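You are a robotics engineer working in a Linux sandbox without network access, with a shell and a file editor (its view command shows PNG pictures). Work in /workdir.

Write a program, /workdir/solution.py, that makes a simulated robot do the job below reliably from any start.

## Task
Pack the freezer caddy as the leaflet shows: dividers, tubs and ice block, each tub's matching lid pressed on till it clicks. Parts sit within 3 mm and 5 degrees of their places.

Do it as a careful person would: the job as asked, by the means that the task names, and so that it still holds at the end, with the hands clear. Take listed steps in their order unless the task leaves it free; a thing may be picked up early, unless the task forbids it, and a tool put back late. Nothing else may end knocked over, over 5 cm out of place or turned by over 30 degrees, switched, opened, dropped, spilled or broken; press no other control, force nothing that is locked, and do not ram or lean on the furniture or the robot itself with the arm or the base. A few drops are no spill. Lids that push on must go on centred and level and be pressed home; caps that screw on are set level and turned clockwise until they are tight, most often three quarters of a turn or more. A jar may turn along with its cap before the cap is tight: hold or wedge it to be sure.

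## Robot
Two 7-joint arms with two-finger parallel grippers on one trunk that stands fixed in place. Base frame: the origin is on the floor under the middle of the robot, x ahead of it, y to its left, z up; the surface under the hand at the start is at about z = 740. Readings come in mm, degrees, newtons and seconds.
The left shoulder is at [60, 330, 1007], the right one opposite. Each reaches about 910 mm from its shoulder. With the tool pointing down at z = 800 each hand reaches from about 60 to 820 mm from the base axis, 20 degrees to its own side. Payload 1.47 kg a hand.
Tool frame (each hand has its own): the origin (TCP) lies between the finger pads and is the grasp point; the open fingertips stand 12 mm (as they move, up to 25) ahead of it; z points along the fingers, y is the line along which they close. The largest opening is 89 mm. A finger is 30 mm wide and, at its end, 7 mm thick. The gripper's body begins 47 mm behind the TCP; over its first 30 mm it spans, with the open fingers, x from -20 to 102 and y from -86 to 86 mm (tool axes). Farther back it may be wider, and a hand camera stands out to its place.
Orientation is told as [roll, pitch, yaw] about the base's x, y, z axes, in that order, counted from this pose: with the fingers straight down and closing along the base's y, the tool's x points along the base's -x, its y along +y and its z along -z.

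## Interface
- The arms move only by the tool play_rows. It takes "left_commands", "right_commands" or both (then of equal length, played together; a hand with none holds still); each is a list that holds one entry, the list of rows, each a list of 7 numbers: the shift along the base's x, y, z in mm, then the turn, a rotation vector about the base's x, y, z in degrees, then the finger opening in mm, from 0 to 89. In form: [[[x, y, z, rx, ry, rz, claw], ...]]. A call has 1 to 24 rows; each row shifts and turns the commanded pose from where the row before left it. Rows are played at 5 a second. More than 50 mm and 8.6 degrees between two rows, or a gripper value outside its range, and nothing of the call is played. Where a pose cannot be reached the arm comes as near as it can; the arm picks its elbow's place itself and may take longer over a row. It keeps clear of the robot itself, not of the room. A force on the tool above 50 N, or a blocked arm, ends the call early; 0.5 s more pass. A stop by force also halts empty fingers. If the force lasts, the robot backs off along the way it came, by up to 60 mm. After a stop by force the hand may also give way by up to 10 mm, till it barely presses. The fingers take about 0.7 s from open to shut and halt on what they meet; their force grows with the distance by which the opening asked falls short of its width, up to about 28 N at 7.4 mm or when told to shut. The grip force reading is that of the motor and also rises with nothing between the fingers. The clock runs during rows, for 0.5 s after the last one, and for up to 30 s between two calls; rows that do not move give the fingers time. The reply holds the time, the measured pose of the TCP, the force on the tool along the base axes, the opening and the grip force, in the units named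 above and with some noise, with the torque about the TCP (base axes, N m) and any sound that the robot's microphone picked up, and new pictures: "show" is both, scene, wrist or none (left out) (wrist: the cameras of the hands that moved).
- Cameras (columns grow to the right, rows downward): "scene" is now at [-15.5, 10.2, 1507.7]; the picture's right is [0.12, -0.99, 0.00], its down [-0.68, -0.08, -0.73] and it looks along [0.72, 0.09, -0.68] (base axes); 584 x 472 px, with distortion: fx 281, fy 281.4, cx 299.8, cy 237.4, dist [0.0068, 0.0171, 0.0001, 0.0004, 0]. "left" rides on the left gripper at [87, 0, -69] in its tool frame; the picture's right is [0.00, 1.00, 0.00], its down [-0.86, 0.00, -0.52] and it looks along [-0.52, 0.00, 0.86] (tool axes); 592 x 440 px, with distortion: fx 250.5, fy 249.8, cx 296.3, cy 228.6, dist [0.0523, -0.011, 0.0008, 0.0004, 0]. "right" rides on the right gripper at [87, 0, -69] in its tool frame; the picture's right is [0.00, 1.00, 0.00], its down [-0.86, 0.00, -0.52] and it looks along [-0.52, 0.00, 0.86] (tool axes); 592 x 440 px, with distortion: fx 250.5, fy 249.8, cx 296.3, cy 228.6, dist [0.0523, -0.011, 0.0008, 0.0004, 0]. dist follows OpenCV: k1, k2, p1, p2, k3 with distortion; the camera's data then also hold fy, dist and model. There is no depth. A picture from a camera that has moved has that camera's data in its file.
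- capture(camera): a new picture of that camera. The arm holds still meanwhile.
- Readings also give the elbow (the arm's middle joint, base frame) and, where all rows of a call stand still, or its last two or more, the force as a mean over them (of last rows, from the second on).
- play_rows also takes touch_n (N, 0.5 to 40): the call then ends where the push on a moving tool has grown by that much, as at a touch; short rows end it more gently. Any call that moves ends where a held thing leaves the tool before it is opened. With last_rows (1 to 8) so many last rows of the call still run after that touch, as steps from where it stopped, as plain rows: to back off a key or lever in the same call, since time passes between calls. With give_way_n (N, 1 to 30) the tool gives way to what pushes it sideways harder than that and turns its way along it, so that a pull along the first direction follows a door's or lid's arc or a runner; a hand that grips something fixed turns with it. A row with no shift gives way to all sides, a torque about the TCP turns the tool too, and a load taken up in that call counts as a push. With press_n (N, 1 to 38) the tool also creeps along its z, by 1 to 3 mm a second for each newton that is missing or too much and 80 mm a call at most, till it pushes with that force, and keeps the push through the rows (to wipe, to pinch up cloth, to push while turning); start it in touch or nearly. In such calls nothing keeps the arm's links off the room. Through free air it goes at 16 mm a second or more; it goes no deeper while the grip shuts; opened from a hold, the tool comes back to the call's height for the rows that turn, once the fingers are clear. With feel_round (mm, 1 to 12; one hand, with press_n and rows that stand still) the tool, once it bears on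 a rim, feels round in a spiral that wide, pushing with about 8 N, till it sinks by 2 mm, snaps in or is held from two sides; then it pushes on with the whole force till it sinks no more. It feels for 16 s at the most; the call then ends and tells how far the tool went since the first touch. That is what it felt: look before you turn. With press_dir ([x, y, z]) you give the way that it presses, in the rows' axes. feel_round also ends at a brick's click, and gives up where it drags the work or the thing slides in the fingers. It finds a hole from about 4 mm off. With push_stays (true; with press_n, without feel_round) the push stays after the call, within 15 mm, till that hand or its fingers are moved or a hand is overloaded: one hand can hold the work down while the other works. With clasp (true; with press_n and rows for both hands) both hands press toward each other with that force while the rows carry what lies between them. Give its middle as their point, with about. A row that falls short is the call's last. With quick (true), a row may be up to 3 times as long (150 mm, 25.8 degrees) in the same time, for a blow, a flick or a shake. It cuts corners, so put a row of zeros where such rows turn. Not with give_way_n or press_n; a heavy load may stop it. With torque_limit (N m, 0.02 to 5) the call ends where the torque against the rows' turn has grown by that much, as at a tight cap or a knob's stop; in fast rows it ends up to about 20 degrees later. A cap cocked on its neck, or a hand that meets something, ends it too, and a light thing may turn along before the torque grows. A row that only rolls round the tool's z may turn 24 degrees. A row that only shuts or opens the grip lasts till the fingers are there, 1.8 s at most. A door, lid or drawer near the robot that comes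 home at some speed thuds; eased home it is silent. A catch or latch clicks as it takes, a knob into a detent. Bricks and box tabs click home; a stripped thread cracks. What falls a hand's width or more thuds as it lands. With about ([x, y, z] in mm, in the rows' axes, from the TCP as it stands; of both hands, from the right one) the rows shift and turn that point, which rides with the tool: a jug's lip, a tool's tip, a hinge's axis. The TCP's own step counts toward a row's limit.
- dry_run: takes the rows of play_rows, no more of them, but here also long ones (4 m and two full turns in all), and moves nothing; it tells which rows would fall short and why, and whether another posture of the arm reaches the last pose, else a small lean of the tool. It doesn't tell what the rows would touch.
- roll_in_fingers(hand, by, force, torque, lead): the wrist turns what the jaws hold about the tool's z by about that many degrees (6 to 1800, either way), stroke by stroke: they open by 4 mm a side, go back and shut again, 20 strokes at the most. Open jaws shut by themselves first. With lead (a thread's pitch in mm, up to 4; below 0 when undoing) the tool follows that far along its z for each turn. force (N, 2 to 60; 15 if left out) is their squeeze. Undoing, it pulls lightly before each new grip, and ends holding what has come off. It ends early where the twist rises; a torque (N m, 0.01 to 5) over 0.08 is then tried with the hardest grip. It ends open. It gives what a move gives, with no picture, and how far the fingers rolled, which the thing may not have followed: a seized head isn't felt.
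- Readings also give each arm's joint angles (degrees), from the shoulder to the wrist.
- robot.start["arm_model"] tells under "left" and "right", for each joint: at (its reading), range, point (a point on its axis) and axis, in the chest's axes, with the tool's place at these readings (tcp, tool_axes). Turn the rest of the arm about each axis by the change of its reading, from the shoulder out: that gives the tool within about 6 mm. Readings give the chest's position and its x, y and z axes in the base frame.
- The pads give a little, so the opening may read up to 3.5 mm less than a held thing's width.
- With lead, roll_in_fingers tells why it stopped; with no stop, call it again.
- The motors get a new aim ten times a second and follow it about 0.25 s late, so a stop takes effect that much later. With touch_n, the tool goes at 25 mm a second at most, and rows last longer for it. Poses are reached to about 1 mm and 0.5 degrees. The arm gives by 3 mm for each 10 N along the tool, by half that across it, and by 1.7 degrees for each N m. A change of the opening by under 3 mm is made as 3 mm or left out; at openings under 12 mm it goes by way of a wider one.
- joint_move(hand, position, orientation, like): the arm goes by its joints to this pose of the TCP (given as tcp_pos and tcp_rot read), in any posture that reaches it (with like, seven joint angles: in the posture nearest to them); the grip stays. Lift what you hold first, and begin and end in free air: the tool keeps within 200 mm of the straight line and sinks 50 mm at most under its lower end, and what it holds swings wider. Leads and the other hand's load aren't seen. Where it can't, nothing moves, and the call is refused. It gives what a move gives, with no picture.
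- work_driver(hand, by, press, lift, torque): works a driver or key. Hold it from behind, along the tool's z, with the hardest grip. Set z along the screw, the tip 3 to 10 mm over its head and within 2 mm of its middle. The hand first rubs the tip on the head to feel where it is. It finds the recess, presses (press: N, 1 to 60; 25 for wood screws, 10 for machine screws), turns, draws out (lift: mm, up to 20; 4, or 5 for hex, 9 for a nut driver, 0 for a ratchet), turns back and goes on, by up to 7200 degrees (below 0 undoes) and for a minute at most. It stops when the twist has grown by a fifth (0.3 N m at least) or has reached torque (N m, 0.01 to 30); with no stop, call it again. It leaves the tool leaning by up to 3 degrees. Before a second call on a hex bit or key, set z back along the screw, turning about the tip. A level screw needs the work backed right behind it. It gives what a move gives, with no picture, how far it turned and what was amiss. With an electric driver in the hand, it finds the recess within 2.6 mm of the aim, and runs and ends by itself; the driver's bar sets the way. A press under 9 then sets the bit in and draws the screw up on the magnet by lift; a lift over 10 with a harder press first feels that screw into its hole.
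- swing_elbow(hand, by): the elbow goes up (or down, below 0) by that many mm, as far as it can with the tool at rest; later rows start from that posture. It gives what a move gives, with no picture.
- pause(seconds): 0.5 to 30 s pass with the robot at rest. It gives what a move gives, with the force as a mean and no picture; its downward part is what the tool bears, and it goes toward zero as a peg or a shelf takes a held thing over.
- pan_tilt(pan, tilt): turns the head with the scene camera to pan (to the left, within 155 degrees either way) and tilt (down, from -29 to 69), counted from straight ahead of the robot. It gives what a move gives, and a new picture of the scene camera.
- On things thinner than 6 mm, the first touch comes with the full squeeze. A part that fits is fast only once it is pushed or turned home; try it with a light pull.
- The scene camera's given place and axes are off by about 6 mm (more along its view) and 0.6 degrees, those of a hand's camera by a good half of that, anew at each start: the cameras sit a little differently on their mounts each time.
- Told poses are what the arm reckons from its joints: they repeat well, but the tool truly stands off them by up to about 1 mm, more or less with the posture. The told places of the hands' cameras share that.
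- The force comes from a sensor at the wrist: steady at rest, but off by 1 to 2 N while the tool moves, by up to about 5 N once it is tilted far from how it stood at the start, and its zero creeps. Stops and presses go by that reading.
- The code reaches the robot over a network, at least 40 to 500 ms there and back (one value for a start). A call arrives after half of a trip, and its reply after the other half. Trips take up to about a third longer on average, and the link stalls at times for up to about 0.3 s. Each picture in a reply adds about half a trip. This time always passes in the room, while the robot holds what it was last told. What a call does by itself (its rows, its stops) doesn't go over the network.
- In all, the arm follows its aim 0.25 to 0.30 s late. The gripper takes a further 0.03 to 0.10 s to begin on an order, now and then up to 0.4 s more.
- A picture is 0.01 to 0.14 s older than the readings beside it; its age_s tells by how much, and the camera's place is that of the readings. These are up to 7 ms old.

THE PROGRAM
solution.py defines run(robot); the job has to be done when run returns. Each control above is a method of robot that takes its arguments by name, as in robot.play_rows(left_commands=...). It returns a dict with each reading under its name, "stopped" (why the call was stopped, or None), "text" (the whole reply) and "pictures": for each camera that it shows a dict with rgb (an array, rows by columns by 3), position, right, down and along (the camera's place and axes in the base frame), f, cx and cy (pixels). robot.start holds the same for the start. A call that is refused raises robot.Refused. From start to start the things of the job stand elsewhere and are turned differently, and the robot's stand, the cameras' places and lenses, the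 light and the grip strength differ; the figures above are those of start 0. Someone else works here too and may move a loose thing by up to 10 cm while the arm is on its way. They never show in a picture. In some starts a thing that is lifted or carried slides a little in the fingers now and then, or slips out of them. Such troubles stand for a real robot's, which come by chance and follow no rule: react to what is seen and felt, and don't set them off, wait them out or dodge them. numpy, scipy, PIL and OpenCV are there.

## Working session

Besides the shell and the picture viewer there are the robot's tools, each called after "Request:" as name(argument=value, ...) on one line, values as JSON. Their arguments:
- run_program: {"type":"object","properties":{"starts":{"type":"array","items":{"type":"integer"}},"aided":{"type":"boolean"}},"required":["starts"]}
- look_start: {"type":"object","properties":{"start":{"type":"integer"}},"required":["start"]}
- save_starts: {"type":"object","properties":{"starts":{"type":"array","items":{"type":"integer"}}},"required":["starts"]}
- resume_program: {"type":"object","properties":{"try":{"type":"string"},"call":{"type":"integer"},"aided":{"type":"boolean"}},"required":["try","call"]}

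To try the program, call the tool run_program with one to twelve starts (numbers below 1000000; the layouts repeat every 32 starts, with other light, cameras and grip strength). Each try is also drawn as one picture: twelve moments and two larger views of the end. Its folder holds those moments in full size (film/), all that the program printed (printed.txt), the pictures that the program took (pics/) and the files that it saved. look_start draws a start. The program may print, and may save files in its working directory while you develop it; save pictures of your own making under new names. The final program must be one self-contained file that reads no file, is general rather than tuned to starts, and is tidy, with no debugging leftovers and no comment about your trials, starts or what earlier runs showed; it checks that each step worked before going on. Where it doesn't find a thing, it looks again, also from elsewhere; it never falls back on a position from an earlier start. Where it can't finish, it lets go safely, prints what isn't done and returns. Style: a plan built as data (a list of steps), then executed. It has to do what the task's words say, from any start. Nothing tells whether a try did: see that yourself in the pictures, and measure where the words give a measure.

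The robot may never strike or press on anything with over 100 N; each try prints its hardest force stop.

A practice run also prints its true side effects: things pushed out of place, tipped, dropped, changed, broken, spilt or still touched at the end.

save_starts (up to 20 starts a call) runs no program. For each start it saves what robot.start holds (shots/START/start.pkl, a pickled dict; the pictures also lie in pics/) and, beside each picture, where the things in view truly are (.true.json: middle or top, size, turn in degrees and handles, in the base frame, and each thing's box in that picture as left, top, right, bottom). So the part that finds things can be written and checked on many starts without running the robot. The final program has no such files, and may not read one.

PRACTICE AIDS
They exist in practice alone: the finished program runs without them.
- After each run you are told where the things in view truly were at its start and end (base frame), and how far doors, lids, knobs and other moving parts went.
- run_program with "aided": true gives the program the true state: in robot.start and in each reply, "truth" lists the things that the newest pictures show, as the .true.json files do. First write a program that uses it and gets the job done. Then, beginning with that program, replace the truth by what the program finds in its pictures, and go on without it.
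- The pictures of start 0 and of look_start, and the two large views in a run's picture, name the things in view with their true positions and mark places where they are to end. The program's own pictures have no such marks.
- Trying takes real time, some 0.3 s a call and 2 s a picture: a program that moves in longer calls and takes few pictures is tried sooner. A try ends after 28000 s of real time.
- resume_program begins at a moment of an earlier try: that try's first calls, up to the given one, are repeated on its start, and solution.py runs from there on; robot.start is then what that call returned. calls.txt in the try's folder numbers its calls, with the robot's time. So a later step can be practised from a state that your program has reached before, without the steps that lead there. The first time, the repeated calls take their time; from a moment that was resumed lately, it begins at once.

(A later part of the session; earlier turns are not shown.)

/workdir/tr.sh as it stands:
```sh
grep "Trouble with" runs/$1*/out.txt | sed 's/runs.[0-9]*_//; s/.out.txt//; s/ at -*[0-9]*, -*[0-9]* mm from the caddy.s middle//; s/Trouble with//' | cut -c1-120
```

Request:
run_program(starts=[146,147,148,149,150,151,152,153,154,155,156,157])

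```text
start 146: the program ran to its end; ended at 900 s after 552 calls; force stops 0; side effects: none; picture: runs/038_start146/film.png
truly, at the start (base frame, mm): freezer caddy middle [571.0, -9.0, 758.0], turned -101.0 degrees; long divider middle [782.0, -9.0, 762.0], turned -91.0 degrees; short divider middle [712.0, 71.0, 762.0], turned -91.0 degrees; short divider middle [708.0, -85.0, 762.0], turned -91.0 degrees; short divider middle [744.0, -86.0, 762.0], turned -91.0 degrees; frozen tomato tub middle [694.0, 299.0, 772.0], turned 106.0 degrees; frozen tomato tub middle [564.0, 398.0, 772.0], turned -88.0 degrees; frozen tomato tub middle [755.0, 221.0, 772.0], turned -88.0 degrees; frozen broth tub middle [543.0, 311.0, 772.0], turned 108.0 degrees; frozen spinach tub middle [662.0, 219.0, 772.0], turned -88.0 degrees; frozen spinach tub middle [750.0, 403.0, 772.0], turned -88.0 degrees; frozen broth tub middle [655.0, 380.0, 772.0], turned 30.0 degrees; ice block middle [569.0, 216.0, 776.0], turned -88.0 degrees; tub lid middle [529.0, -423.0, 750.0], turned -91.0 degrees; tub lid middle [625.0, -242.0, 750.0], turned -91.0 degrees; tub lid middle [723.0, -238.0, 750.0], turned 103.0 degrees
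truly, at the end (base frame, mm): freezer caddy middle [579.0, -8.0, 758.0], turned -101.0 degrees; long divider middle [579.0, -8.0, 762.0], turned -101.0 degrees; short divider middle [593.0, 60.0, 762.0], turned -11.0 degrees; short divider middle [579.0, -8.0, 762.0], turned 169.0 degrees; short divider middle [565.0, -77.0, 762.0], turned 169.0 degrees; frozen tomato tub middle [622.0, 19.0, 772.0], turned -15.0 degrees; frozen tomato tub middle [607.0, -49.0, 772.0], turned 119.0 degrees; frozen tomato tub middle [636.0, 89.0, 772.0], turned -121.0 degrees; frozen broth tub middle [537.0, -35.0, 772.0], turned 57.0 degrees; frozen spinach tub middle [564.0, 101.0, 772.0], turned -129.0 degrees; frozen spinach tub middle [552.0, 32.0, 772.0], turned -140.0 degrees; frozen broth tub middle [593.0, -120.0, 772.0], turned -31.0 degrees; ice block middle [523.0, -105.0, 776.0], turned -101.0 degrees; tub lid middle [622.0, 20.0, 799.0], turned -98.0 degrees; tub lid middle [636.0, 89.0, 799.0], turned -133.0 degrees; tub lid middle [607.0, -50.0, 799.0], turned 112.0 degrees
1 troubles; [552] The caddy is packed.

start 147: the program ran to its end; ended at 964 s after 542 calls; force stops 0; side effects: none; picture: runs/038_start147/film.png
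truly, at the start (base frame, mm): freezer caddy middle [523.0, 11.0, 758.0], turned 173.0 degrees; long divider middle [791.0, 4.0, 762.0], turned -92.0 degrees; short divider middle [721.0, 84.0, 762.0], turned -92.0 degrees; short divider middle [716.0, -72.0, 762.0], turned -92.0 degrees; short divider middle [752.0, -73.0, 762.0], turned -92.0 degrees; frozen tomato tub middle [696.0, 346.0, 772.0], turned -120.0 degrees; frozen tomato tub middle [567.0, 429.0, 772.0], turned -92.0 degrees; frozen tomato tub middle [746.0, 240.0, 772.0], turned -92.0 degrees; frozen broth tub middle [579.0, 349.0, 772.0], turned 70.0 degrees; frozen spinach tub middle [653.0, 243.0, 772.0], turned -92.0 degrees; frozen broth tub middle [678.0, 441.0, 772.0], turned -33.0 degrees; ice block middle [576.0, 256.0, 776.0], turned -55.0 degrees; tub lid middle [549.0, -408.0, 750.0], turned -91.0 degrees; tub lid middle [645.0, -228.0, 750.0], turned -91.0 degrees; tub lid middle [755.0, -230.0, 750.0], turned -62.0 degrees; tub lid middle [688.0, -412.0, 750.0], turned -172.0 degrees
truly, at the end (base frame, mm): freezer caddy middle [524.0, 11.0, 758.0], turned 173.0 degrees; long divider middle [525.0, 11.0, 762.0], turned 173.0 degrees; short divider middle [525.0, 11.0, 762.0], turned -97.0 degrees; short divider middle [455.0, 20.0, 762.0], turned -97.0 degrees; short divider middle [594.0, 2.0, 762.0], turned -97.0 degrees; frozen tomato tub middle [496.0, 52.0, 772.0], turned -158.0 degrees; frozen tomato tub middle [424.0, 59.0, 772.0], turned -149.0 degrees; frozen tomato tub middle [565.0, 43.0, 772.0], turned -124.0 degrees; frozen broth tub middle [556.0, -29.0, 772.0], turned 19.0 degrees; frozen spinach tub middle [415.0, -12.0, 772.0], turned -152.0 degrees; frozen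 spinach tub middle [485.0, -20.0, 772.0], turned -144.0 degrees; frozen broth tub middle [635.0, 33.0, 772.0], turned -80.0 degrees; ice block middle [625.0, -39.0, 776.0], turned -97.0 degrees; tub lid middle [496.0, 52.0, 798.0], turned -141.0 degrees; tub lid middle [424.0, 59.0, 798.0], turned -129.0 degrees; tub lid middle [565.0, 43.0, 798.0], turned -69.0 degrees
0 troubles; [542] The caddy is packed.

start 148: the program ran to its end; ended at 923 s after 546 calls; force stops 0; side effects: none; picture: runs/038_start148/film.png
truly, at the start (base frame, mm): freezer caddy middle [612.0, 9.0, 758.0], turned -92.0 degrees; long divider middle [796.0, 0.0, 762.0], turned -90.0 degrees; short divider middle [724.0, 78.0, 762.0], turned -90.0 degrees; short divider middle [724.0, -78.0, 762.0], turned -90.0 degrees; short divider middle [760.0, -78.0, 762.0], turned -90.0 degrees; frozen tomato tub middle [657.0, 325.0, 772.0], turned -87.0 degrees; frozen tomato tub middle [559.0, 410.0, 772.0], turned -87.0 degrees; frozen tomato tub middle [750.0, 343.0, 772.0], turned 108.0 degrees; frozen broth tub middle [541.0, 328.0, 772.0], turned -9.0 degrees; frozen spinach tub middle [663.0, 234.0, 772.0], turned -87.0 degrees; frozen spinach tub middle [745.0, 421.0, 772.0], turned -87.0 degrees; frozen broth tub middle [652.0, 416.0, 772.0], turned -87.0 degrees; ice block middle [570.0, 228.0, 776.0], turned -87.0 degrees; tub lid middle [577.0, -436.0, 750.0], turned -74.0 degrees; tub lid middle [625.0, -300.0, 750.0], turned -114.0 degrees; tub lid middle [725.0, -318.0, 750.0], turned -83.0 degrees
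truly, at the end (base frame, mm): freezer caddy middle [616.0, 9.0, 758.0], turned -92.0 degrees; long divider middle [616.0, 9.0, 762.0], turned -92.0 degrees; short divider middle [618.0, 78.0, 762.0], turned -2.0 degrees; short divider middle [617.0, 9.0, 762.0], turned 179.0 degrees; short divider middle [614.0, -61.0, 762.0], turned 178.0 degrees; frozen tomato tub middle [655.0, 113.0, 772.0], turned -118.0 degrees; frozen tomato tub middle [653.0, -27.0, 772.0], turned 150.0 degrees; frozen tomato tub middle [654.0, 42.0, 772.0], turned 2.0 degrees; frozen broth tub middle [580.0, -25.0, 772.0], turned -45.0 degrees; frozen spinach tub middle [585.0, 116.0, 772.0], turned -118.0 degrees; frozen spinach tub middle [583.0, 45.0, 772.0], turned -134.0 degrees; frozen broth tub middle [650.0, -98.0, 772.0], turned -143.0 degrees; ice block middle [578.0, -97.0, 776.0], turned -91.0 degrees; tub lid middle [653.0, -27.0, 798.0], turned 55.0 degrees; tub lid middle [654.0, 42.0, 799.0], turned -71.0 degrees; tub lid middle [655.0, 113.0, 798.0], turned -44.0 degrees
0 troubles; [546] The caddy is packed.

start 149: the program ran to its end; ended at 879 s after 522 calls; force stops 0; side effects: none; picture: runs/038_start149/film.png
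truly, at the start (base frame, mm): freezer caddy middle [530.0, 89.0, 758.0], turned 27.0 degrees; long divider middle [796.0, 100.0, 762.0], turned -90.0 degrees; short divider middle [724.0, 178.0, 762.0], turned -90.0 degrees; short divider middle [724.0, 22.0, 762.0], turned -90.0 degrees; short divider middle [760.0, 22.0, 762.0], turned -90.0 degrees; frozen tomato tub middle [654.0, 430.0, 772.0], turned -90.0 degrees; frozen tomato tub middle [564.0, 538.0, 772.0], turned -69.0 degrees; frozen tomato tub middle [761.0, 360.0, 772.0], turned -20.0 degrees; frozen broth tub middle [547.0, 420.0, 772.0], turned 37.0 degrees; frozen spinach tub middle [653.0, 339.0, 772.0], turned -90.0 degrees; frozen spinach tub middle [771.0, 471.0, 772.0], turned -42.0 degrees; frozen broth tub middle [682.0, 534.0, 772.0], turned 115.0 degrees; ice block middle [560.0, 340.0, 776.0], turned -90.0 degrees; tub lid middle [553.0, -335.0, 750.0], turned -88.0 degrees; tub lid middle [640.0, -151.0, 750.0], turned -88.0 degrees; tub lid middle [749.0, -203.0, 750.0], turned 62.0 degrees
truly, at the end (base frame, mm): freezer caddy middle [532.0, 88.0, 758.0], turned 27.0 degrees; long divider middle [532.0, 88.0, 762.0], turned 27.0 degrees; short divider middle [594.0, 120.0, 762.0], turned -63.0 degrees; short divider middle [532.0, 89.0, 762.0], turned -63.0 degrees; short divider middle [469.0, 57.0, 762.0], turned -63.0 degrees; frozen tomato tub middle [643.0, 105.0, 772.0], turned 168.0 degrees; frozen tomato tub middle [517.0, 41.0, 772.0], turned -32.0 degrees; frozen tomato tub middle [579.0, 72.0, 772.0], turned 36.0 degrees; frozen broth tub middle [485.0, 104.0, 772.0], turned -13.0 degrees; frozen spinach tub middle [609.0, 168.0, 772.0], turned 166.0 degrees;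 frozen spinach tub middle [547.0, 136.0, 772.0], turned -75.0 degrees; frozen broth tub middle [453.0, 8.0, 772.0], turned 158.0 degrees; ice block middle [422.0, 71.0, 776.0], turned -153.0 degrees; tub lid middle [517.0, 41.0, 798.0], turned -143.0 degrees; tub lid middle [579.0, 72.0, 798.0], turned -127.0 degrees; tub lid middle [643.0, 105.0, 798.0], turned 93.0 degrees
0 troubles; [522] The caddy is packed.

start 150: the program ran to its end; ended at 1049 s after 544 calls; force stops 0; side effects: none; picture: runs/038_start150/film.png
truly, at the start (base frame, mm): freezer caddy middle [546.0, 106.0, 758.0], turned -89.0 degrees; long divider middle [743.0, 115.0, 762.0], turned -89.0 degrees; short divider middle [670.0, 192.0, 762.0], turned -89.0 degrees; short divider middle [672.0, 36.0, 762.0], turned -89.0 degrees; short divider middle [708.0, 36.0, 762.0], turned -89.0 degrees; frozen tomato tub middle [696.0, 425.0, 772.0], turned 111.0 degrees; frozen tomato tub middle [514.0, 508.0, 772.0], turned -87.0 degrees; frozen tomato tub middle [724.0, 323.0, 772.0], turned -83.0 degrees; frozen broth tub middle [519.0, 418.0, 772.0], turned -87.0 degrees; frozen spinach tub middle [614.0, 384.0, 772.0], turned -153.0 degrees; frozen spinach tub middle [723.0, 516.0, 772.0], turned -58.0 degrees; frozen broth tub middle [607.0, 514.0, 772.0], turned -87.0 degrees; ice block middle [524.0, 327.0, 776.0], turned -87.0 degrees; tub lid middle [489.0, -305.0, 750.0], turned -95.0 degrees; tub lid middle [595.0, -196.0, 750.0], turned -173.0 degrees; tub lid middle [683.0, -232.0, 750.0], turned -95.0 degrees
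truly, at the end (base frame, mm): freezer caddy middle [555.0, 111.0, 758.0], turned -88.0 degrees; long divider middle [555.0, 111.0, 762.0], turned -88.0 degrees; short divider middle [558.0, 41.0, 762.0], turned 2.0 degrees; short divider middle [553.0, 181.0, 762.0], turned 2.0 degrees; short divider middle [555.0, 111.0, 762.0], turned 2.0 degrees; frozen tomato tub middle [590.0, 147.0, 772.0], turned -12.0 degrees; frozen tomato tub middle [593.0, 79.0, 772.0], turned 141.0 degrees; frozen tomato tub middle [587.0, 218.0, 772.0], turned -110.0 degrees; frozen broth tub middle [520.0, 75.0, 772.0], turned -131.0 degrees; frozen spinach tub middle [516.0, 216.0, 772.0], turned 164.0 degrees; frozen spinach tub middle [518.0, 145.0, 772.0], turned -106.0 degrees; frozen broth tub middle [596.0, 7.0, 772.0], turned 136.0 degrees; ice block middle [524.0, 4.0, 776.0], turned -88.0 degrees; tub lid middle [593.0, 79.0, 798.0], turned -84.0 degrees; tub lid middle [587.0, 218.0, 798.0], turned -175.0 degrees; tub lid middle [590.0, 147.0, 798.0], turned -52.0 degrees
0 troubles; [544] The caddy is packed.

start 151: the program ran to its end; ended at 871 s after 534 calls; force stops 0; side effects: none; picture: runs/038_start151/film.png
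truly, at the start (base frame, mm): freezer caddy middle [535.0, -41.0, 758.0], turned 3.0 degrees; long divider middle [796.0, 0.0, 762.0], turned -90.0 degrees; short divider middle [724.0, 78.0, 762.0], turned -90.0 degrees; short divider middle [724.0, -78.0, 762.0], turned -90.0 degrees; short divider middle [760.0, -78.0, 762.0], turned -90.0 degrees; frozen tomato tub middle [660.0, 326.0, 772.0], turned -86.0 degrees; frozen tomato tub middle [537.0, 417.0, 772.0], turned -154.0 degrees; frozen tomato tub middle [759.0, 336.0, 772.0], turned -160.0 degrees; frozen broth tub middle [571.0, 308.0, 772.0], turned -88.0 degrees; frozen spinach tub middle [728.0, 228.0, 772.0], turned -81.0 degrees; frozen spinach tub middle [747.0, 423.0, 772.0], turned -86.0 degrees; frozen broth tub middle [655.0, 417.0, 772.0], turned -86.0 degrees; ice block middle [573.0, 229.0, 776.0], turned -86.0 degrees; tub lid middle [536.0, -433.0, 750.0], turned -92.0 degrees; tub lid middle [688.0, -257.0, 750.0], turned 27.0 degrees; tub lid middle [717.0, -389.0, 750.0], turned 7.0 degrees
truly, at the end (base frame, mm): freezer caddy middle [538.0, -40.0, 758.0], turned 3.0 degrees; long divider middle [538.0, -40.0, 762.0], turned 3.0 degrees; short divider middle [608.0, -36.0, 762.0], turned -87.0 degrees; short divider middle [538.0, -40.0, 762.0], turned -87.0 degrees; short divider middle [468.0, -45.0, 762.0], turned -87.0 degrees; frozen tomato tub middle [574.0, -74.0, 772.0], turned -51.0 degrees; frozen tomato tub middle [506.0, -79.0, 772.0], turned -130.0 degrees; frozen tomato tub middle [646.0, -69.0, 772.0], turned -126.0 degrees; frozen broth tub middle [502.0, -6.0, 772.0], turned -98.0 degrees; frozen spinach tub middle [572.0, -2.0, 772.0], turned -130.0 degrees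; frozen broth tub middle [434.0, -83.0, 772.0], turned -53.0 degrees; ice block middle [431.0, -10.0, 776.0], turned -87.0 degrees; tub lid middle [506.0, -79.0, 798.0], turned -54.0 degrees; tub lid middle [574.0, -74.0, 798.0], turned -15.0 degrees; tub lid middle [646.0, -69.0, 798.0], turned 35.0 degrees; tub lid middle [502.0, -6.0, 798.0], turned 31.0 degrees
0 troubles; [534] The caddy is packed.

start 152: the program ran to its end; ended at 1072 s after 526 calls; force stops 0; side effects: none; picture: runs/038_start152/film.png
truly, at the start (base frame, mm): freezer caddy middle [480.0, 39.0, 758.0], turned 0.0 degrees; long divider middle [730.0, 112.0, 762.0], turned -89.0 degrees; short divider middle [656.0, 188.0, 762.0], turned -89.0 degrees; short divider middle [660.0, 32.0, 762.0], turned -89.0 degrees; short divider middle [696.0, 33.0, 762.0], turned -89.0 degrees; frozen tomato tub middle [617.0, 364.0, 772.0], turned 81.0 degrees; frozen tomato tub middle [525.0, 502.0, 772.0], turned 129.0 degrees; frozen tomato tub middle [722.0, 330.0, 772.0], turned 115.0 degrees; frozen broth tub middle [528.0, 425.0, 772.0], turned -89.0 degrees; frozen spinach tub middle [701.0, 440.0, 772.0], turned -127.0 degrees; frozen spinach tub middle [712.0, 520.0, 772.0], turned -89.0 degrees; frozen broth tub middle [619.0, 518.0, 772.0], turned -89.0 degrees; ice block middle [530.0, 334.0, 776.0], turned -89.0 degrees; tub lid middle [599.0, -139.0, 750.0], turned -39.0 degrees; tub lid middle [709.0, -153.0, 750.0], turned -80.0 degrees; tub lid middle [693.0, -275.0, 750.0], turned 85.0 degrees
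truly, at the end (base frame, mm): freezer caddy middle [481.0, 40.0, 758.0], turned 0.0 degrees; long divider middle [481.0, 40.0, 762.0], turned 0.0 degrees; short divider middle [412.0, 40.0, 762.0], turned -90.0 degrees; short divider middle [552.0, 39.0, 762.0], turned -90.0 degrees; short divider middle [481.0, 40.0, 762.0], turned -90.0 degrees; frozen tomato tub middle [517.0, 3.0, 772.0], turned 106.0 degrees; frozen tomato tub middle [447.0, 4.0, 772.0], turned 134.0 degrees; frozen tomato tub middle [588.0, 4.0, 772.0], turned 145.0 degrees; frozen broth tub middle [448.0, 76.0, 772.0], turned -140.0 degrees; frozen spinach tub middle [588.0, 74.0, 772.0], turned 98.0 degrees; frozen spinach tub middle [517.0, 76.0, 772.0], turned -144.0 degrees; frozen broth tub middle [376.0, 5.0, 772.0], turned -67.0 degrees; ice block middle [378.0, 76.0, 776.0], turned -90.0 degrees; tub lid middle [517.0, 3.0, 798.0], turned -79.0 degrees; tub lid middle [447.0, 4.0, 798.0], turned -71.0 degrees; tub lid middle [588.0, 4.0, 798.0], turned 116.0 degrees
0 troubles; [526] The caddy is packed.

start 153: the program ran to its end; ended at 899 s after 556 calls; force stops 0; side effects: none; picture: runs/038_start153/film.png
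truly, at the start (base frame, mm): freezer caddy middle [541.0, -58.0, 758.0], turned -93.0 degrees; long divider middle [737.0, -55.0, 762.0], turned -91.0 degrees; short divider middle [667.0, 24.0, 762.0], turned -91.0 degrees; short divider middle [664.0, -132.0, 762.0], turned -91.0 degrees; short divider middle [700.0, -132.0, 762.0], turned -91.0 degrees; frozen tomato tub middle [607.0, 255.0, 772.0], turned -91.0 degrees; frozen tomato tub middle [515.0, 348.0, 772.0], turned -91.0 degrees; frozen tomato tub middle [692.0, 230.0, 772.0], turned 101.0 degrees; frozen broth tub middle [514.0, 257.0, 772.0], turned -91.0 degrees; frozen spinach tub middle [606.0, 164.0, 772.0], turned -91.0 degrees; frozen spinach tub middle [701.0, 345.0, 772.0], turned -91.0 degrees; frozen broth tub middle [603.0, 363.0, 772.0], turned 10.0 degrees; ice block middle [513.0, 166.0, 776.0], turned -91.0 degrees; tub lid middle [492.0, -488.0, 750.0], turned -3.0 degrees; tub lid middle [721.0, -303.0, 750.0], turned 154.0 degrees; tub lid middle [678.0, -447.0, 750.0], turned 168.0 degrees
truly, at the end (base frame, mm): freezer caddy middle [545.0, -57.0, 758.0], turned -93.0 degrees; long divider middle [545.0, -58.0, 762.0], turned -93.0 degrees; short divider middle [549.0, 12.0, 762.0], turned -3.0 degrees; short divider middle [540.0, -127.0, 762.0], turned 176.0 degrees; short divider middle [545.0, -58.0, 762.0], turned 177.0 degrees; frozen tomato tub middle [584.0, -25.0, 772.0], turned 156.0 degrees; frozen tomato tub middle [579.0, -94.0, 772.0], turned 148.0 degrees; frozen tomato tub middle [587.0, 46.0, 772.0], turned 78.0 degrees; frozen broth tub middle [505.0, -91.0, 772.0], turned -124.0 degrees; frozen spinach tub middle [511.0, -19.0, 772.0], turned -114.0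 degrees; frozen spinach tub middle [515.0, 51.0, 772.0], turned -135.0 degrees; frozen broth tub middle [574.0, -165.0, 772.0], turned -87.0 degrees; ice block middle [504.0, -161.0, 776.0], turned -93.0 degrees; tub lid middle [579.0, -94.0, 798.0], turned 8.0 degrees; tub lid middle [584.0, -25.0, 798.0], turned 166.0 degrees; tub lid middle [587.0, 46.0, 798.0], turned -149.0 degrees
0 troubles; [556] The caddy is packed.

start 154: the program ran to its end; ended at 1131 s after 592 calls; force stops 0; side effects: none; picture: runs/038_start154/film.png
truly, at the start (base frame, mm): freezer caddy middle [523.0, -4.0, 758.0], turned 93.0 degrees; long divider middle [787.0, 2.0, 762.0], turned -87.0 degrees; short divider middle [711.0, 76.0, 762.0], turned -87.0 degrees; short divider middle [719.0, -80.0, 762.0], turned -87.0 degrees; short divider middle [755.0, -78.0, 762.0], turned -87.0 degrees; frozen tomato tub middle [663.0, 331.0, 772.0], turned -93.0 degrees; frozen tomato tub middle [575.0, 426.0, 772.0], turned -93.0 degrees; frozen tomato tub middle [757.0, 261.0, 772.0], turned -38.0 degrees; frozen broth tub middle [570.0, 335.0, 772.0], turned -93.0 degrees; frozen spinach tub middle [670.0, 254.0, 772.0], turned -102.0 degrees; frozen spinach tub middle [780.0, 351.0, 772.0], turned -28.0 degrees; frozen broth tub middle [668.0, 422.0, 772.0], turned -93.0 degrees; ice block middle [564.0, 256.0, 776.0], turned -68.0 degrees; tub lid middle [567.0, -403.0, 750.0], turned -90.0 degrees; tub lid middle [660.0, -221.0, 750.0], turned -90.0 degrees; tub lid middle [755.0, -258.0, 750.0], turned 53.0 degrees
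truly, at the end (base frame, mm): freezer caddy middle [531.0, -3.0, 758.0], turned 93.0 degrees; long divider middle [531.0, -3.0, 762.0], turned -87.0 degrees; short divider middle [530.0, -3.0, 762.0], turned 3.0 degrees; short divider middle [527.0, 67.0, 762.0], turned -177.0 degrees; short divider middle [534.0, -73.0, 762.0], turned -177.0 degrees; frozen tomato tub middle [569.0, -36.0, 772.0], turned 119.0 degrees; frozen tomato tub middle [565.0, 33.0, 772.0], turned 140.0 degrees; frozen tomato tub middle [561.0, 104.0, 772.0], turned -60.0 degrees; frozen broth tub middle [496.0, -40.0, 772.0], turned -100.0 degrees; frozen spinach tub middle [491.0, 100.0, 772.0], turned -131.0 degrees; frozen spinach tub middle [493.0, 30.0, 772.0], turned -65.0 degrees; frozen broth tub middle [572.0, -108.0, 772.0], turned 141.0 degrees; ice block middle [501.0, -111.0, 776.0], turned -88.0 degrees; tub lid middle [569.0, -36.0, 798.0], turned 38.0 degrees; tub lid middle [561.0, 104.0, 798.0], turned -112.0 degrees; tub lid middle [565.0, 34.0, 799.0], turned -178.0 degrees
2 troubles; [592] The caddy is packed.

start 155: the program ran to its end; ended at 1246 s after 704 calls; force stops 0; side effects: none; picture: runs/038_start155/film.png
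truly, at the start (base frame, mm): freezer caddy middle [482.0, 4.0, 758.0], turned 14.0 degrees; long divider middle [746.0, 0.0, 762.0], turned -90.0 degrees; short divider middle [674.0, 78.0, 762.0], turned -90.0 degrees; short divider middle [674.0, -78.0, 762.0], turned -90.0 degrees; short divider middle [710.0, -78.0, 762.0], turned -90.0 degrees; frozen tomato tub middle [601.0, 334.0, 772.0], turned -95.0 degrees; frozen tomato tub middle [516.0, 432.0, 772.0], turned -95.0 degrees; frozen tomato tub middle [713.0, 285.0, 772.0], turned -102.0 degrees; frozen broth tub middle [508.0, 341.0, 772.0], turned -95.0 degrees; frozen spinach tub middle [640.0, 262.0, 772.0], turned 175.0 degrees; frozen spinach tub middle [719.0, 384.0, 772.0], turned 64.0 degrees; frozen broth tub middle [608.0, 424.0, 772.0], turned -95.0 degrees; ice block middle [501.0, 250.0, 776.0], turned -95.0 degrees; tub lid middle [524.0, -396.0, 750.0], turned -89.0 degrees; tub lid middle [679.0, -210.0, 750.0], turned 73.0 degrees; tub lid middle [709.0, -303.0, 750.0], turned -89.0 degrees
truly, at the end (base frame, mm): freezer caddy middle [482.0, 4.0, 758.0], turned 14.0 degrees; long divider middle [481.0, 4.0, 762.0], turned 14.0 degrees; short divider middle [549.0, 21.0, 762.0], turned -76.0 degrees; short divider middle [414.0, -12.0, 762.0], turned -76.0 degrees; short divider middle [482.0, 4.0, 762.0], turned -76.0 degrees; frozen tomato tub middle [523.0, -22.0, 772.0], turned -51.0 degrees; frozen tomato tub middle [456.0, -41.0, 772.0], turned 158.0 degrees; frozen tomato tub middle [592.0, -7.0, 772.0], turned 157.0 degrees; frozen broth tub middle [439.0, 30.0, 772.0], turned -132.0 degrees; frozen spinach tub middle [508.0, 48.0, 772.0], turned 149.0 degrees; frozen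 spinach tub middle [576.0, 63.0, 772.0], turned -57.0 degrees; frozen broth tub middle [387.0, -57.0, 772.0], turned -56.0 degrees; ice block middle [370.0, 13.0, 776.0], turned -166.0 degrees; tub lid middle [456.0, -41.0, 798.0], turned -156.0 degrees; tub lid middle [523.0, -22.0, 798.0], turned 32.0 degrees; tub lid middle [592.0, -7.0, 798.0], turned -56.0 degrees
3 troubles; [704] The caddy is packed.

start 156: the program ran to its end; ended at 1194 s after 600 calls; force stops 0; side effects: none; picture: runs/038_start156/film.png
truly, at the start (base frame, mm): freezer caddy middle [546.0, -61.0, 758.0], turned -86.0 degrees; long divider middle [791.0, -36.0, 762.0], turned -92.0 degrees; short divider middle [721.0, 45.0, 762.0], turned -92.0 degrees; short divider middle [716.0, -111.0, 762.0], turned -92.0 degrees; short divider middle [752.0, -112.0, 762.0], turned -92.0 degrees; frozen tomato tub middle [707.0, 269.0, 772.0], turned 5.0 degrees; frozen tomato tub middle [581.0, 365.0, 772.0], turned 14.0 degrees; frozen tomato tub middle [745.0, 187.0, 772.0], turned -94.0 degrees; frozen broth tub middle [565.0, 290.0, 772.0], turned -94.0 degrees; frozen spinach tub middle [658.0, 176.0, 772.0], turned -148.0 degrees; frozen spinach tub middle [757.0, 369.0, 772.0], turned -94.0 degrees; frozen broth tub middle [664.0, 375.0, 772.0], turned -94.0 degrees; ice block middle [559.0, 199.0, 776.0], turned -94.0 degrees; tub lid middle [536.0, -455.0, 750.0], turned -90.0 degrees; tub lid middle [629.0, -274.0, 750.0], turned -90.0 degrees; tub lid middle [740.0, -289.0, 750.0], turned -88.0 degrees
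truly, at the end (base frame, mm): freezer caddy middle [548.0, -61.0, 758.0], turned -85.0 degrees; long divider middle [548.0, -61.0, 762.0], turned -85.0 degrees; short divider middle [548.0, -61.0, 762.0], turned 5.0 degrees; short divider middle [543.0, 9.0, 762.0], turned -175.0 degrees; short divider middle [554.0, -131.0, 762.0], turned -175.0 degrees; frozen tomato tub middle [582.0, -23.0, 772.0], turned -103.0 degrees; frozen tomato tub middle [588.0, -93.0, 772.0], turned -111.0 degrees; frozen tomato tub middle [576.0, 47.0, 772.0], turned -114.0 degrees; frozen broth tub middle [516.0, -99.0, 772.0], turned -134.0 degrees; frozen spinach tub middle [505.0, 42.0, 772.0], turned -168.0 degrees; frozen spinach tub middle [510.0, -28.0, 772.0], turned -140.0 degrees; frozen broth tub middle [594.0, -164.0, 772.0], turned -139.0 degrees; ice block middle [522.0, -169.0, 776.0], turned -85.0 degrees; tub lid middle [588.0, -93.0, 798.0], turned -81.0 degrees; tub lid middle [576.0, 47.0, 798.0], turned -111.0 degrees; tub lid middle [582.0, -23.0, 798.0], turned -38.0 degrees
2 troubles; [600] The caddy is packed.

start 157: the program ran to its end; ended at 1020 s after 594 calls; force stops 0; side effects: none; picture: runs/038_start157/film.png
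truly, at the start (base frame, mm): freezer caddy middle [582.0, 29.0, 758.0], turned -92.0 degrees; long divider middle [779.0, 39.0, 762.0], turned -91.0 degrees; short divider middle [708.0, 118.0, 762.0], turned -91.0 degrees; short divider middle [705.0, -38.0, 762.0], turned -91.0 degrees; short divider middle [741.0, -39.0, 762.0], turned -91.0 degrees; frozen tomato tub middle [685.0, 363.0, 772.0], turned 76.0 degrees; frozen tomato tub middle [588.0, 432.0, 772.0], turned 89.0 degrees; frozen tomato tub middle [777.0, 294.0, 772.0], turned -83.0 degrees; frozen broth tub middle [567.0, 362.0, 772.0], turned -90.0 degrees; frozen spinach tub middle [660.0, 271.0, 772.0], turned -90.0 degrees; frozen spinach tub middle [771.0, 386.0, 772.0], turned 172.0 degrees; frozen broth tub middle [660.0, 453.0, 772.0], turned -90.0 degrees; ice block middle [567.0, 271.0, 776.0], turned -90.0 degrees; tub lid middle [770.0, -178.0, 750.0], turned -170.0 degrees; tub lid middle [660.0, -185.0, 750.0], turned -91.0 degrees; tub lid middle [757.0, -265.0, 750.0], turned -81.0 degrees
truly, at the end (base frame, mm): freezer caddy middle [585.0, 28.0, 758.0], turned -92.0 degrees; long divider middle [585.0, 28.0, 762.0], turned -92.0 degrees; short divider middle [588.0, 98.0, 762.0], turned -2.0 degrees; short divider middle [585.0, 28.0, 762.0], turned 178.0 degrees; short divider middle [582.0, -42.0, 762.0], turned 178.0 degrees; frozen tomato tub middle [623.0, 60.0, 772.0], turned -38.0 degrees; frozen tomato tub middle [621.0, -8.0, 772.0], turned -51.0 degrees; frozen tomato tub middle [627.0, 133.0, 772.0], turned -112.0 degrees; frozen broth tub middle [547.0, -5.0, 772.0], turned -140.0 degrees; frozen spinach tub middle [555.0, 134.0, 772.0], turned -129.0 degrees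; frozen spinach tub middle [551.0, 63.0, 772.0], turned 135.0 degrees; frozen broth tub middle [617.0, -80.0, 772.0], turned 137.0 degrees; ice block middle [546.0, -77.0, 776.0], turned -93.0 degrees; tub lid middle [621.0, -8.0, 799.0], turned -77.0 degrees; tub lid middle [623.0, 60.0, 798.0], turned -119.0 degrees; tub lid middle [627.0, 133.0, 798.0], turned -42.0 degrees
2 troubles; [594] The caddy is packed.
```

```bash
cd /workdir && cat > e038.txt <<'E'
146 579 -8 -101 622 19 607 -49 636 89 537 -35 564 101 552 32 593 -120 523 -105
147 524 11 173 496 52 424 59 565 43 556 -29 415 -12 485 -20 635 33 625 -39
148 616 9 -92 655 113 653 -27 654 42 580 -25 585 116 583 45 650 -98 578 -97
149 532 88 27 643 105 517 41 579 72 485 104 609 168 547 136 453 8 422 71
150 555 111 -88 590 147 593 79 587 218 520 75 516 216 518 145 596 7 524 4
151 538 -40 3 574 -74 506 -79 646 -69 502 -6 572 -2 434 -83 431 -10
152 481 40 0 517 3 447 4 588 4 448 76 588 74 517 76 376 5 378 76
153 545 -57 -93 584 -25 579 -94 587 46 505 -91 511 -19 515 51 574 -165 504 -161
154 531 -3 93 569 -36 565 33 561 104 496 -40 491 100 493 30 572 -108 501 -111
155 482 4 14 523 -22 456 -41 592 -7 439 30 508 48 576 63 387 -57 370 13
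156 548 -61 -85 582 -23 588 -93 576 47 516 -99 505 42 510 -28 594 -164 522 -169
157 585 28 -92 623 60 621 -8 627 133 547 -5 555 134 551 63 617 -80 546 -77
E
python3 ends.py < e038.txt; cat ends.py; python3 m55.py 038 | tail -20; sh tr.sh 038; python3 m59.py 038
```

```text
146 max 2.1 [1.1 0.7 1.4 0.5 1.9 2.1 1.5 0.5]
147 max 2.6 [2.6 1.  1.9 1.6 0.6 0.5 1.6 1.4]
148 max 2.3 [1.  2.3 1.1 1.2 1.3 1.8 1.7 2.1]
149 max 1.2 [1.  1.  0.6 0.6 1.1 0.2 0.9 1.2]
150 max 1.9 [0.3 1.9 0.3 0.3 0.7 0.3 1.5 1.3]
151 max 1.6 [0.8 1.6 1.4 0.8 1.  1.5 0.8]
152 max 3.0 [1.4 1.  1.  2.  2.2 1.  1.4 3. ]
153 max 2.4 [1.6 0.2 1.1 2.4 1.2 0.5 1.4 0.5]
154 max 1.8 [0.2 0.8 0.8 0.9 1.8 0.2 1.1 0.5]
155 max 2.3 [1.7 1.8 2.3 0.6 1.  1.6 1.  0.5]
156 max 2.2 [1.2 1.1 1.6 0.8 2.2 1.6 1.  1. ]
157 max 2.6 [1.9 1.3 2.3 1.1 2.6 1.4 0.9 0.7]
outward mean [-0.14 -0.05] rms [0.92 1.02]
# ends.py: lines "start cx cy yaw x y x y ..." (true end poses) -> offsets of the tubs/ice/lids from their cells (35,106;36)
import sys,numpy as np
A=[]
for l in sys.stdin:
    v=l.split()
    if not v: continue
    c=np.float64(v[1:3]); a=np.radians(float(v[3])); R=np.array([[np.cos(a),-np.sin(a)],[np.sin(a),np.cos(a)]])
    q=(np.float64(v[4:]).reshape(-1,2)-c)@R
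    cell=np.sign(q)*np.c_[np.where(np.abs(q[:,0])>70,106,35),np.full(len(q),36)]
    d=np.linalg.norm(q-cell,axis=1); print(v[0],'max %.1f'%d.max(),np.round(d,1)); A.append((q-cell)*np.sign(q))
A=np.concatenate(A); print('outward mean',A.mean(0).round(2),'rms',np.sqrt((A**2).mean(0)).round(2))
stand OFF mean [-0.03  0.06 -0.92] sd [0.5  0.54 0.74] 97
first check mean [0.06 0.28] sd [0.74 0.79] slides 3.0
last check mean [ 0.07  0.29 -0.53] sd [0.74 0.72 0.63]
true mean [0.15 0.4 ] sd [0.91 0.93]
measured-true mean [-0.09 -0.11] sd [0.56 0.67]
[-106  -36] err [-0.07 -0.48] [0.47 0.51] true [0.4  1.07] dz -0.81
[-106   36] err [-0.12 -0.5 ] [0.35 0.66] true [0.31 0.24] dz -0.59
[-35 -36] err [ 0.09 -0.1 ] [0.47 0.49] true [-0.27  0.45] dz -1.03
[-35  36] err [-0.32 -0.52] [0.43 0.29] true [0.73 0.51] dz -0.31
[ 35 -36] err [-0.19  0.28] [0.47 0.56] true [-0.09 -0.09] dz -0.24
[35 36] err [-0.13 -0.05] [0.51 0.6 ] true [-0.11  0.61] dz -0.07
[106 -36] err [0.51 0.13] [0.66 0.73] true [-0.19  0.44] dz -0.95
[106  36] err [-0.46  0.31] [0.5  0.76] true [0.45 0.03] dz -0.22
start146:[220]  the tomato tub: the left arm was stopped in row 5 (left hand): the held thing left the tool; the command
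start154:[281]  the red lid: the right arm was stopped in row 5 (right hand): the held thing left the tool; the commande
start154:[317]  the red lid: the right arm was stopped in row 5 (right hand): the held thing left the tool; the commande
start155:[101]  the long divider: the long divider does not go into its place
start155:[287]  the tomato tub: the left arm was stopped in row 7 (left hand): the held thing left the tool; the command
start155:[591]  the yellow lid: the right arm was stopped in row 14 (right hand): the held thing left the tool; the comm
start156:[196]  the tomato tub: the left arm was stopped in row 1 (left hand): the held thing left the tool; the command
start156:[447]  the green lid: the right arm was stopped in row 5 (right hand): the held thing left the tool; the comman
start157:[197]  the tomato tub: the left arm was stopped in row 5 (left hand): the held thing left the tool; the command
start157:[429]  the broth tub: the left arm was stopped in row 5 (left hand): the held thing left the tool; the commande
{'divider': (np.float64(-0.56), np.float64(0.37)), 'tub': (np.float64(0.5), np.float64(0.98)), 'lid': (np.float64(-0.07), np.float64(0.42)), 'block': (np.float64(0.38), np.float64(0.28))}
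axes: (toward the camera, left of that)
right camera side [0.63 0.63]
tub-stand              81 [-0.25 -0.17] [0.41 0.27]
low                    81 [ 0.33 -0.05] [0.38 0.37]
end-stand              81 [-0.01 -0.17] [0.64 0.65]
end-tub                81 [ 0.25 -0.01] [0.5  0.57]
pushed                 6 [-0.02 -0.02] [0.24 0.38]
first in hand          81 [ 0.38  0.49 -0.13  0.58  0.48 -0.56 -0.65] [1.06 0.8  0.34 1.15 0.78 0.55 0.51]
second in hand         81 [-0.18 -0.11  0.07  0.08 -0.12 -0.32 -0.62] [0.29 0.28 0.4  0.32 0.28 0.53 0.95]
left camera side [0.74 0.17]
tub-stand              3 [ 0.38 -0.07] [0.24 0.23]
low                    3 [-0.26 -0.19] [0.16 0.6 ]
end-stand              3 [ 0.63 -0.42] [0.58 0.51]
end-tub                3 [ 0.25 -0.35] [0.42 0.38]
pushed                 1 [0.89 0.15] [0. 0.]
first in hand          3 [-1.07 -0.98 -1.42 -0.87 -0.95 -2.05 -0.17] [0.75 0.09 0.61 0.56 0.07 0.47 0.92]
second in hand         3 [ 0.32  0.01 -1.13  0.48 -0.04 -1.99 -0.76] [0.13 0.1  0.31 0.39 0.19 0.02 1.22]
stand in own axes      84 [0.13 0.07] [0.56 0.4 ]
tilt 0-2 end-stand     52 [-0.14 -0.28] [0.63 0.6 ]
   retried 0.02
tilt 2-12 end-stand    6 [0.24 0.17] [0.4  0.61]
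   retried 0.0
tilt 12-40 end-stand   26 [ 0.28 -0.07] [0.63 0.7 ]
   retried 0.23
```

```bash
cd /workdir && for s in 152 147 157; do echo == $s; grep -A40 "STEP 18 " runs/038_start$s/out.txt | grep -E "STEP|OFF|caddy" | cut -c1-150 | head -32; done | head -75
```

```text
== 152
[489] STEP 18 the ice block at 106, -36 mm from the caddy's middle
[500]    caddy [ 2.16 -2.59 -0.51  0.24] 0.91 118 [0.1  0.18 0.12]
[507]    caddy [-0.16 -0.27 -0.88  0.05] 0.95 101 [0.1  0.19 0.12]
[507]    OFF [-1.08  0.08 -1.82 -0.14] 0.84 68
[507] STEP 19 the closed broth tub at 106, 36 mm from the caddy's middle
[510]    caddy [-2.09  2.47 -0.29 -0.17] 0.95 146 [0.09 0.15 0.09]
[510]    OFF [-0.82 -0.75 -0.54  0.  ] 1.0 68
[510] STEP 20 the ice block at 106, -36 mm from the caddy's middle
[512]    caddy [-0.18  0.34 -0.16 -0.03] 0.94 146 [0.09 0.15 0.1 ]
[512]    OFF [-1.58  0.35 -0.58 -0.04] 0.93 82
[512] STEP 21 the closed tomato tub at 35, 36 mm from the caddy's middle
[514]    caddy [ 0.17 -0.15 -0.44 -0.02] 0.93 164 [0.09 0.08 0.07]
[514]    OFF [-0.6  -0.63 -0.2   0.  ] 1.0 68
[514] STEP 22 the closed broth tub at 35, -36 mm from the caddy's middle
[516]    caddy [ 0.12  0.01 -0.08 -0.04] 0.95 179 [0.09 0.08 0.07]
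[516]    OFF [-1.27  0.13  1.19  0.  ] 1.0 68
[516] STEP 23 the closed tomato tub at -35, 36 mm from the caddy's middle
[519]    caddy [ 2.29 -2.34 -0.58  0.1 ] 0.87 154 [0.09 0.08 0.06]
[519]    OFF [-0.74  0.68 -0.65  0.  ] 1.0 68
[519] STEP 24 the closed spinach tub at -35, -36 mm from the caddy's middle
[521]    caddy [ 0.15 -0.14 -0.44 -0.02] 0.9 233 [0.08 0.06 0.05]
[521]    OFF [-0.24 -0.25 -1.11  0.  ] 0.97 66
[521] STEP 25 the closed tomato tub at -106, 36 mm from the caddy's middle
[523]    caddy [ 0.22  0.05 -0.61  0.11] 0.94 212 [0.09 0.07 0.05]
[523]    OFF [-0.33 -0.62 -0.76  0.  ] 1.0 68
[523] STEP 26 the closed spinach tub at -106, -36 mm from the caddy's middle
[525]    caddy [-0.3  -0.02 -0.35 -0.07] 0.86 218 [0.08 0.07 0.05]
[525]    OFF [-0.59  1.05 -1.34  0.  ] 1.0 68
[526] The caddy is packed.
== 147
[505] STEP 18 the ice block at 106, -36 mm from the caddy's middle
[516]    caddy [1.35 1.01 0.08 0.2 ] 0.93 188 [0.11 0.08 0.05]
[523]    caddy [ 0.38 -0.05  0.03  0.  ] 0.93 203 [0.11 0.07 0.05]
[523]    OFF [-0.11 -0.49 -1.2   0.23] 0.99 107
[523] STEP 19 the closed broth tub at 106, 36 mm from the caddy's middle
[526]    caddy [-1.58 -0.93 -0.06 -0.29] 0.88 186 [0.1  0.07 0.05]
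[526]    OFF [ 0.34 -0.55 -0.42  0.  ] 1.0 68
[526] STEP 20 the ice block at 106, -36 mm from the caddy's middle
[528]    caddy [-0.17 -0.27 -0.6   0.02] 0.89 235 [0.1  0.06 0.04]
[528]    OFF [-0.01 -0.66 -0.58  0.38] 0.85 75
[528] STEP 21 the closed tomato tub at 35, 36 mm from the caddy's middle
[530]    caddy [0.26 0.27 0.13 0.02] 0.88 165 [0.13 0.06 0.05]
[530]    OFF [ 0.75  0.43 -0.45  0.  ] 1.0 69
[530] STEP 22 the closed broth tub at 35, -36 mm from the caddy's middle
[532]    caddy [ 0.09 -0.35 -0.36  0.  ] 0.96 233 [0.11 0.05 0.04]
[532]    OFF [ 1.14  0.23 -0.85  0.  ] 1.0 68
[532] STEP 23 the closed tomato tub at -35, 36 mm from the caddy's middle
[535]    caddy [ 1.33  1.73 -0.74  0.14] 0.93 165 [0.08 0.09 0.07]
[535]    OFF [ 1.57  0.63 -0.83  0.  ] 1.0 68
[535] STEP 24 the closed spinach tub at -35, -36 mm from the caddy's middle
[537]    caddy [ 0.09  0.07 -1.09  0.09] 0.86 160 [0.09 0.09 0.07]
[537]    OFF [ 0.11 -0.16 -0.87  0.  ] 1.0 68
[537] STEP 25 the closed tomato tub at -106, 36 mm from the caddy's middle
[539]    caddy [ 0.1   0.23 -0.78 -0.09] 0.97 127 [0.08 0.15 0.09]
[539]    OFF [ 0.69 -0.89 -1.01  0.  ] 1.0 68
[539] STEP 26 the closed spinach tub at -106, -36 mm from the caddy's middle
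[541]    caddy [-0.02 -0.17 -0.64  0.04] 0.9 146 [0.08 0.15 0.09]
[541]    OFF [ 0.27 -0.63 -0.83  0.  ] 1.0 68
[542] The caddy is packed.
== 157
[557] STEP 18 the ice block at 106, -36 mm from the caddy's middle
[568]    caddy [ 2.21  0.8  -0.44  0.06] 0.94 153 [0.09 0.09 0.06]
[575]    caddy [ 0.39 -0.01 -0.35 -0.02] 0.96 132 [0.1  0.09 0.07]
[575]    OFF [ 0.17  0.93 -0.95 -0.27] 0.75 61
[575] STEP 19 the closed broth tub at 106, 36 mm from the caddy's middle
[578]    caddy [-2.03 -0.27  0.    0.04] 0.92 134 [0.1  0.16 0.1 ]
[578]    OFF [0.21 0.46 1.11 0.  ] 1.0 67
[578] STEP 20 the ice block at 106, -36 mm from the caddy's middle
[580]    caddy [-0.15  0.07 -0.53 -0.16] 0.99 163 [0.08 0.13 0.08]
[580]    OFF [ 0.88  0.77 -1.47 -0.28] 0.68 46
[580] STEP 21 the closed tomato tub at 35, 36 mm from the caddy's middle
[582]    caddy [0.2  0.3  0.01 0.04] 0.92 176 [0.09 0.08 0.07]
[582]    OFF [-0.99  1.48  0.88  0.  ] 1.0 67
[582] STEP 22 the closed broth tub at 35, -36 mm from the caddy's middle
```

```bash
cd /workdir && sed -n 1,60p runs/038_start155/out.txt | grep -v elbow | cut -c1-170
```

```text
[0] STEP 0 the long divider at 0, 0 mm from the caddy's middle
[68]    tray [ 616.  -303.5  740. ] 0.0 55
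[68]    tray [600.  334.5 740. ] 176.0 43
[68] survey [480.62   4.35 740.  ] -166.38157656946657 19 2 []
[69]    take left cost 1.2 at [745.35   1.83 744.  ] tilt [-0. 20.  0.] 90.01227016303596
[71]    spot [-1.32  0.38 -0.77 -0.12] 0.96 103
[74]    spot [-0.23  0.19 -0.8  -0.03] 0.9 84
[75]    gripped 4.0 25.4 [-0.2  0.7  0.1] [0.   0.11 0.36]
[76]    weighs -0.6
[79]    in hand [-2.27 -0.9  -0.44  0.    0.   -0.43] 0.71 46
[79]    caddy [-0.43 -0.02 -1.12  0.12] 0.78 206 [0.19 0.09 0.07]
[81]    in hand [-0.42 -0.1  -0.41  0.    0.   -0.14] 0.65 41
[82]    lowered [ 0.55  0.06 44.29] [-0.32 -0.29  0.06] [ 0.4 -0.9  1.5]
[85]    in hand [ 0.97  0.13 -0.02  0.    0.    0.58] 0.67 44
[85]    caddy [ 0.23 -0.08 -1.23  0.01] 0.81 212 [0.19 0.09 0.07]
[87]    in hand [-0.54 -0.12 -0.47  0.    0.   -0.17] 0.46 30
[88]    lowered [ 0.69  0.02 44.19] [-0.28 -0.06 -0.21] [ 0.4 -1.2  1.1]
[91]    in hand [-0.05  0.26 -0.1   0.    0.    0.47] 0.57 37
[91]    caddy [-0.12  0.13 -1.25 -0.07] 0.8 209 [0.19 0.1  0.07]
[93]    in hand [-0.74  0.14 -0.44  0.    0.    0.16] 0.59 38
[94]    lowered [-0.05 -0.18 43.89] [0.13 0.24 0.06] [ 0.5 -1.2  1.4]
[97]    in hand [-0.09 -0.49 -0.22  0.    0.    0.06] 0.59 38
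[97]    caddy [-0.1  -0.26 -1.16  0.06] 0.79 208 [0.19 0.09 0.07]
[99]    in hand [ 0.17  0.29 -0.43  0.    0.   -0.05] 0.57 37
[100]    lowered [-0.33 -0.07 43.89] [-0.21 -0.35  0.04] [ 0.1 -1.4  0.9]
[101] Trouble with the long divider at 0, 0 mm from the caddy's middle: the long divider does not go into its place
[105]    put down [360. 240. 740.] [ 0.18  0.84 13.59] [ 0.  -0.1  0.8]
[126]    tray [ 616.   -301.96  740.  ] 0.0 55
[126]    tray [600.   336.04 740.  ] 176.0 43
[126]    sighting long divider [398. 144. 744.] 0.47
[126]    sighting long divider [370. 212. 754.] 0.34
[126]    sighting long divider [442. 204. 814.] 0.23
[137]    sighting long divider [374. 220. 754.] 0.34
[137]    sighting long divider [406. 152. 754.] 0.31
[137]    sighting long divider [318. 164. 854.] 0.11
[137]    silhouette 0.74 0.90 [355.57 243.13 758.23] 3
[137]    outline [ 0.65  0.34  1.2  -1.04 -0.08 -0.07] 0.73 574 4
[137]    marks [ 3.72 -3.72]
[137]    level [356.11 243.08 739.31] 0.85 328
[137]    EXAMINED long divider [356.11 243.08 758.  ] 0 True []
[137] survey [480.56   4.23 740.  ] -166.3498463276833 19 2 []
[137]    take left cost 0.6 at [356.11 243.08 740.  ] tilt [0. 0. 0.] 119.47152766937094
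[140]    spot [ 0.16 -0.07 -0.51  0.04] 0.87 129
[143]    spot [-1.47  0.16 -0.05 -0.  ] 0.94 110
[144]    gripped 4.0 25.6 [-0.1 -0.1  0.3] [-0.56  0.29 -0.7 ]
[145]    weighs 0.4
[148]    in hand [ 0.33 -0.71 -1.05  0.    0.   -0.23] 0.93 70
[148]    caddy [-0.05 -0.03 -1.6   0.12] 0.69 175 [0.4  0.08 0.07]
[150]    second look [(array([-0.05, -0.03, -1.6 ]), 0.69), (array([-0.11, -0.05, -1.57]), 0.76), (array([-0.12, -0.06, -1.55]), 0.75)]
[152]    in hand [-0.06  0.36 -0.48  0.    0.    0.06] 0.93 68
[153]    lowered [ 0.11 -0.45  0.3 ] [ 0.   -0.   -0.06] [ 0.  -0.3  0.5]
[158]    tips True [ 0.55  0.39 -0.31] [0. 0. 0.] -166.16126708788002
[160]    pressed 2 [ 0.5 -0.5 -0.2] [-2.7  1.9  9.3]
[161]    height -0.3
```

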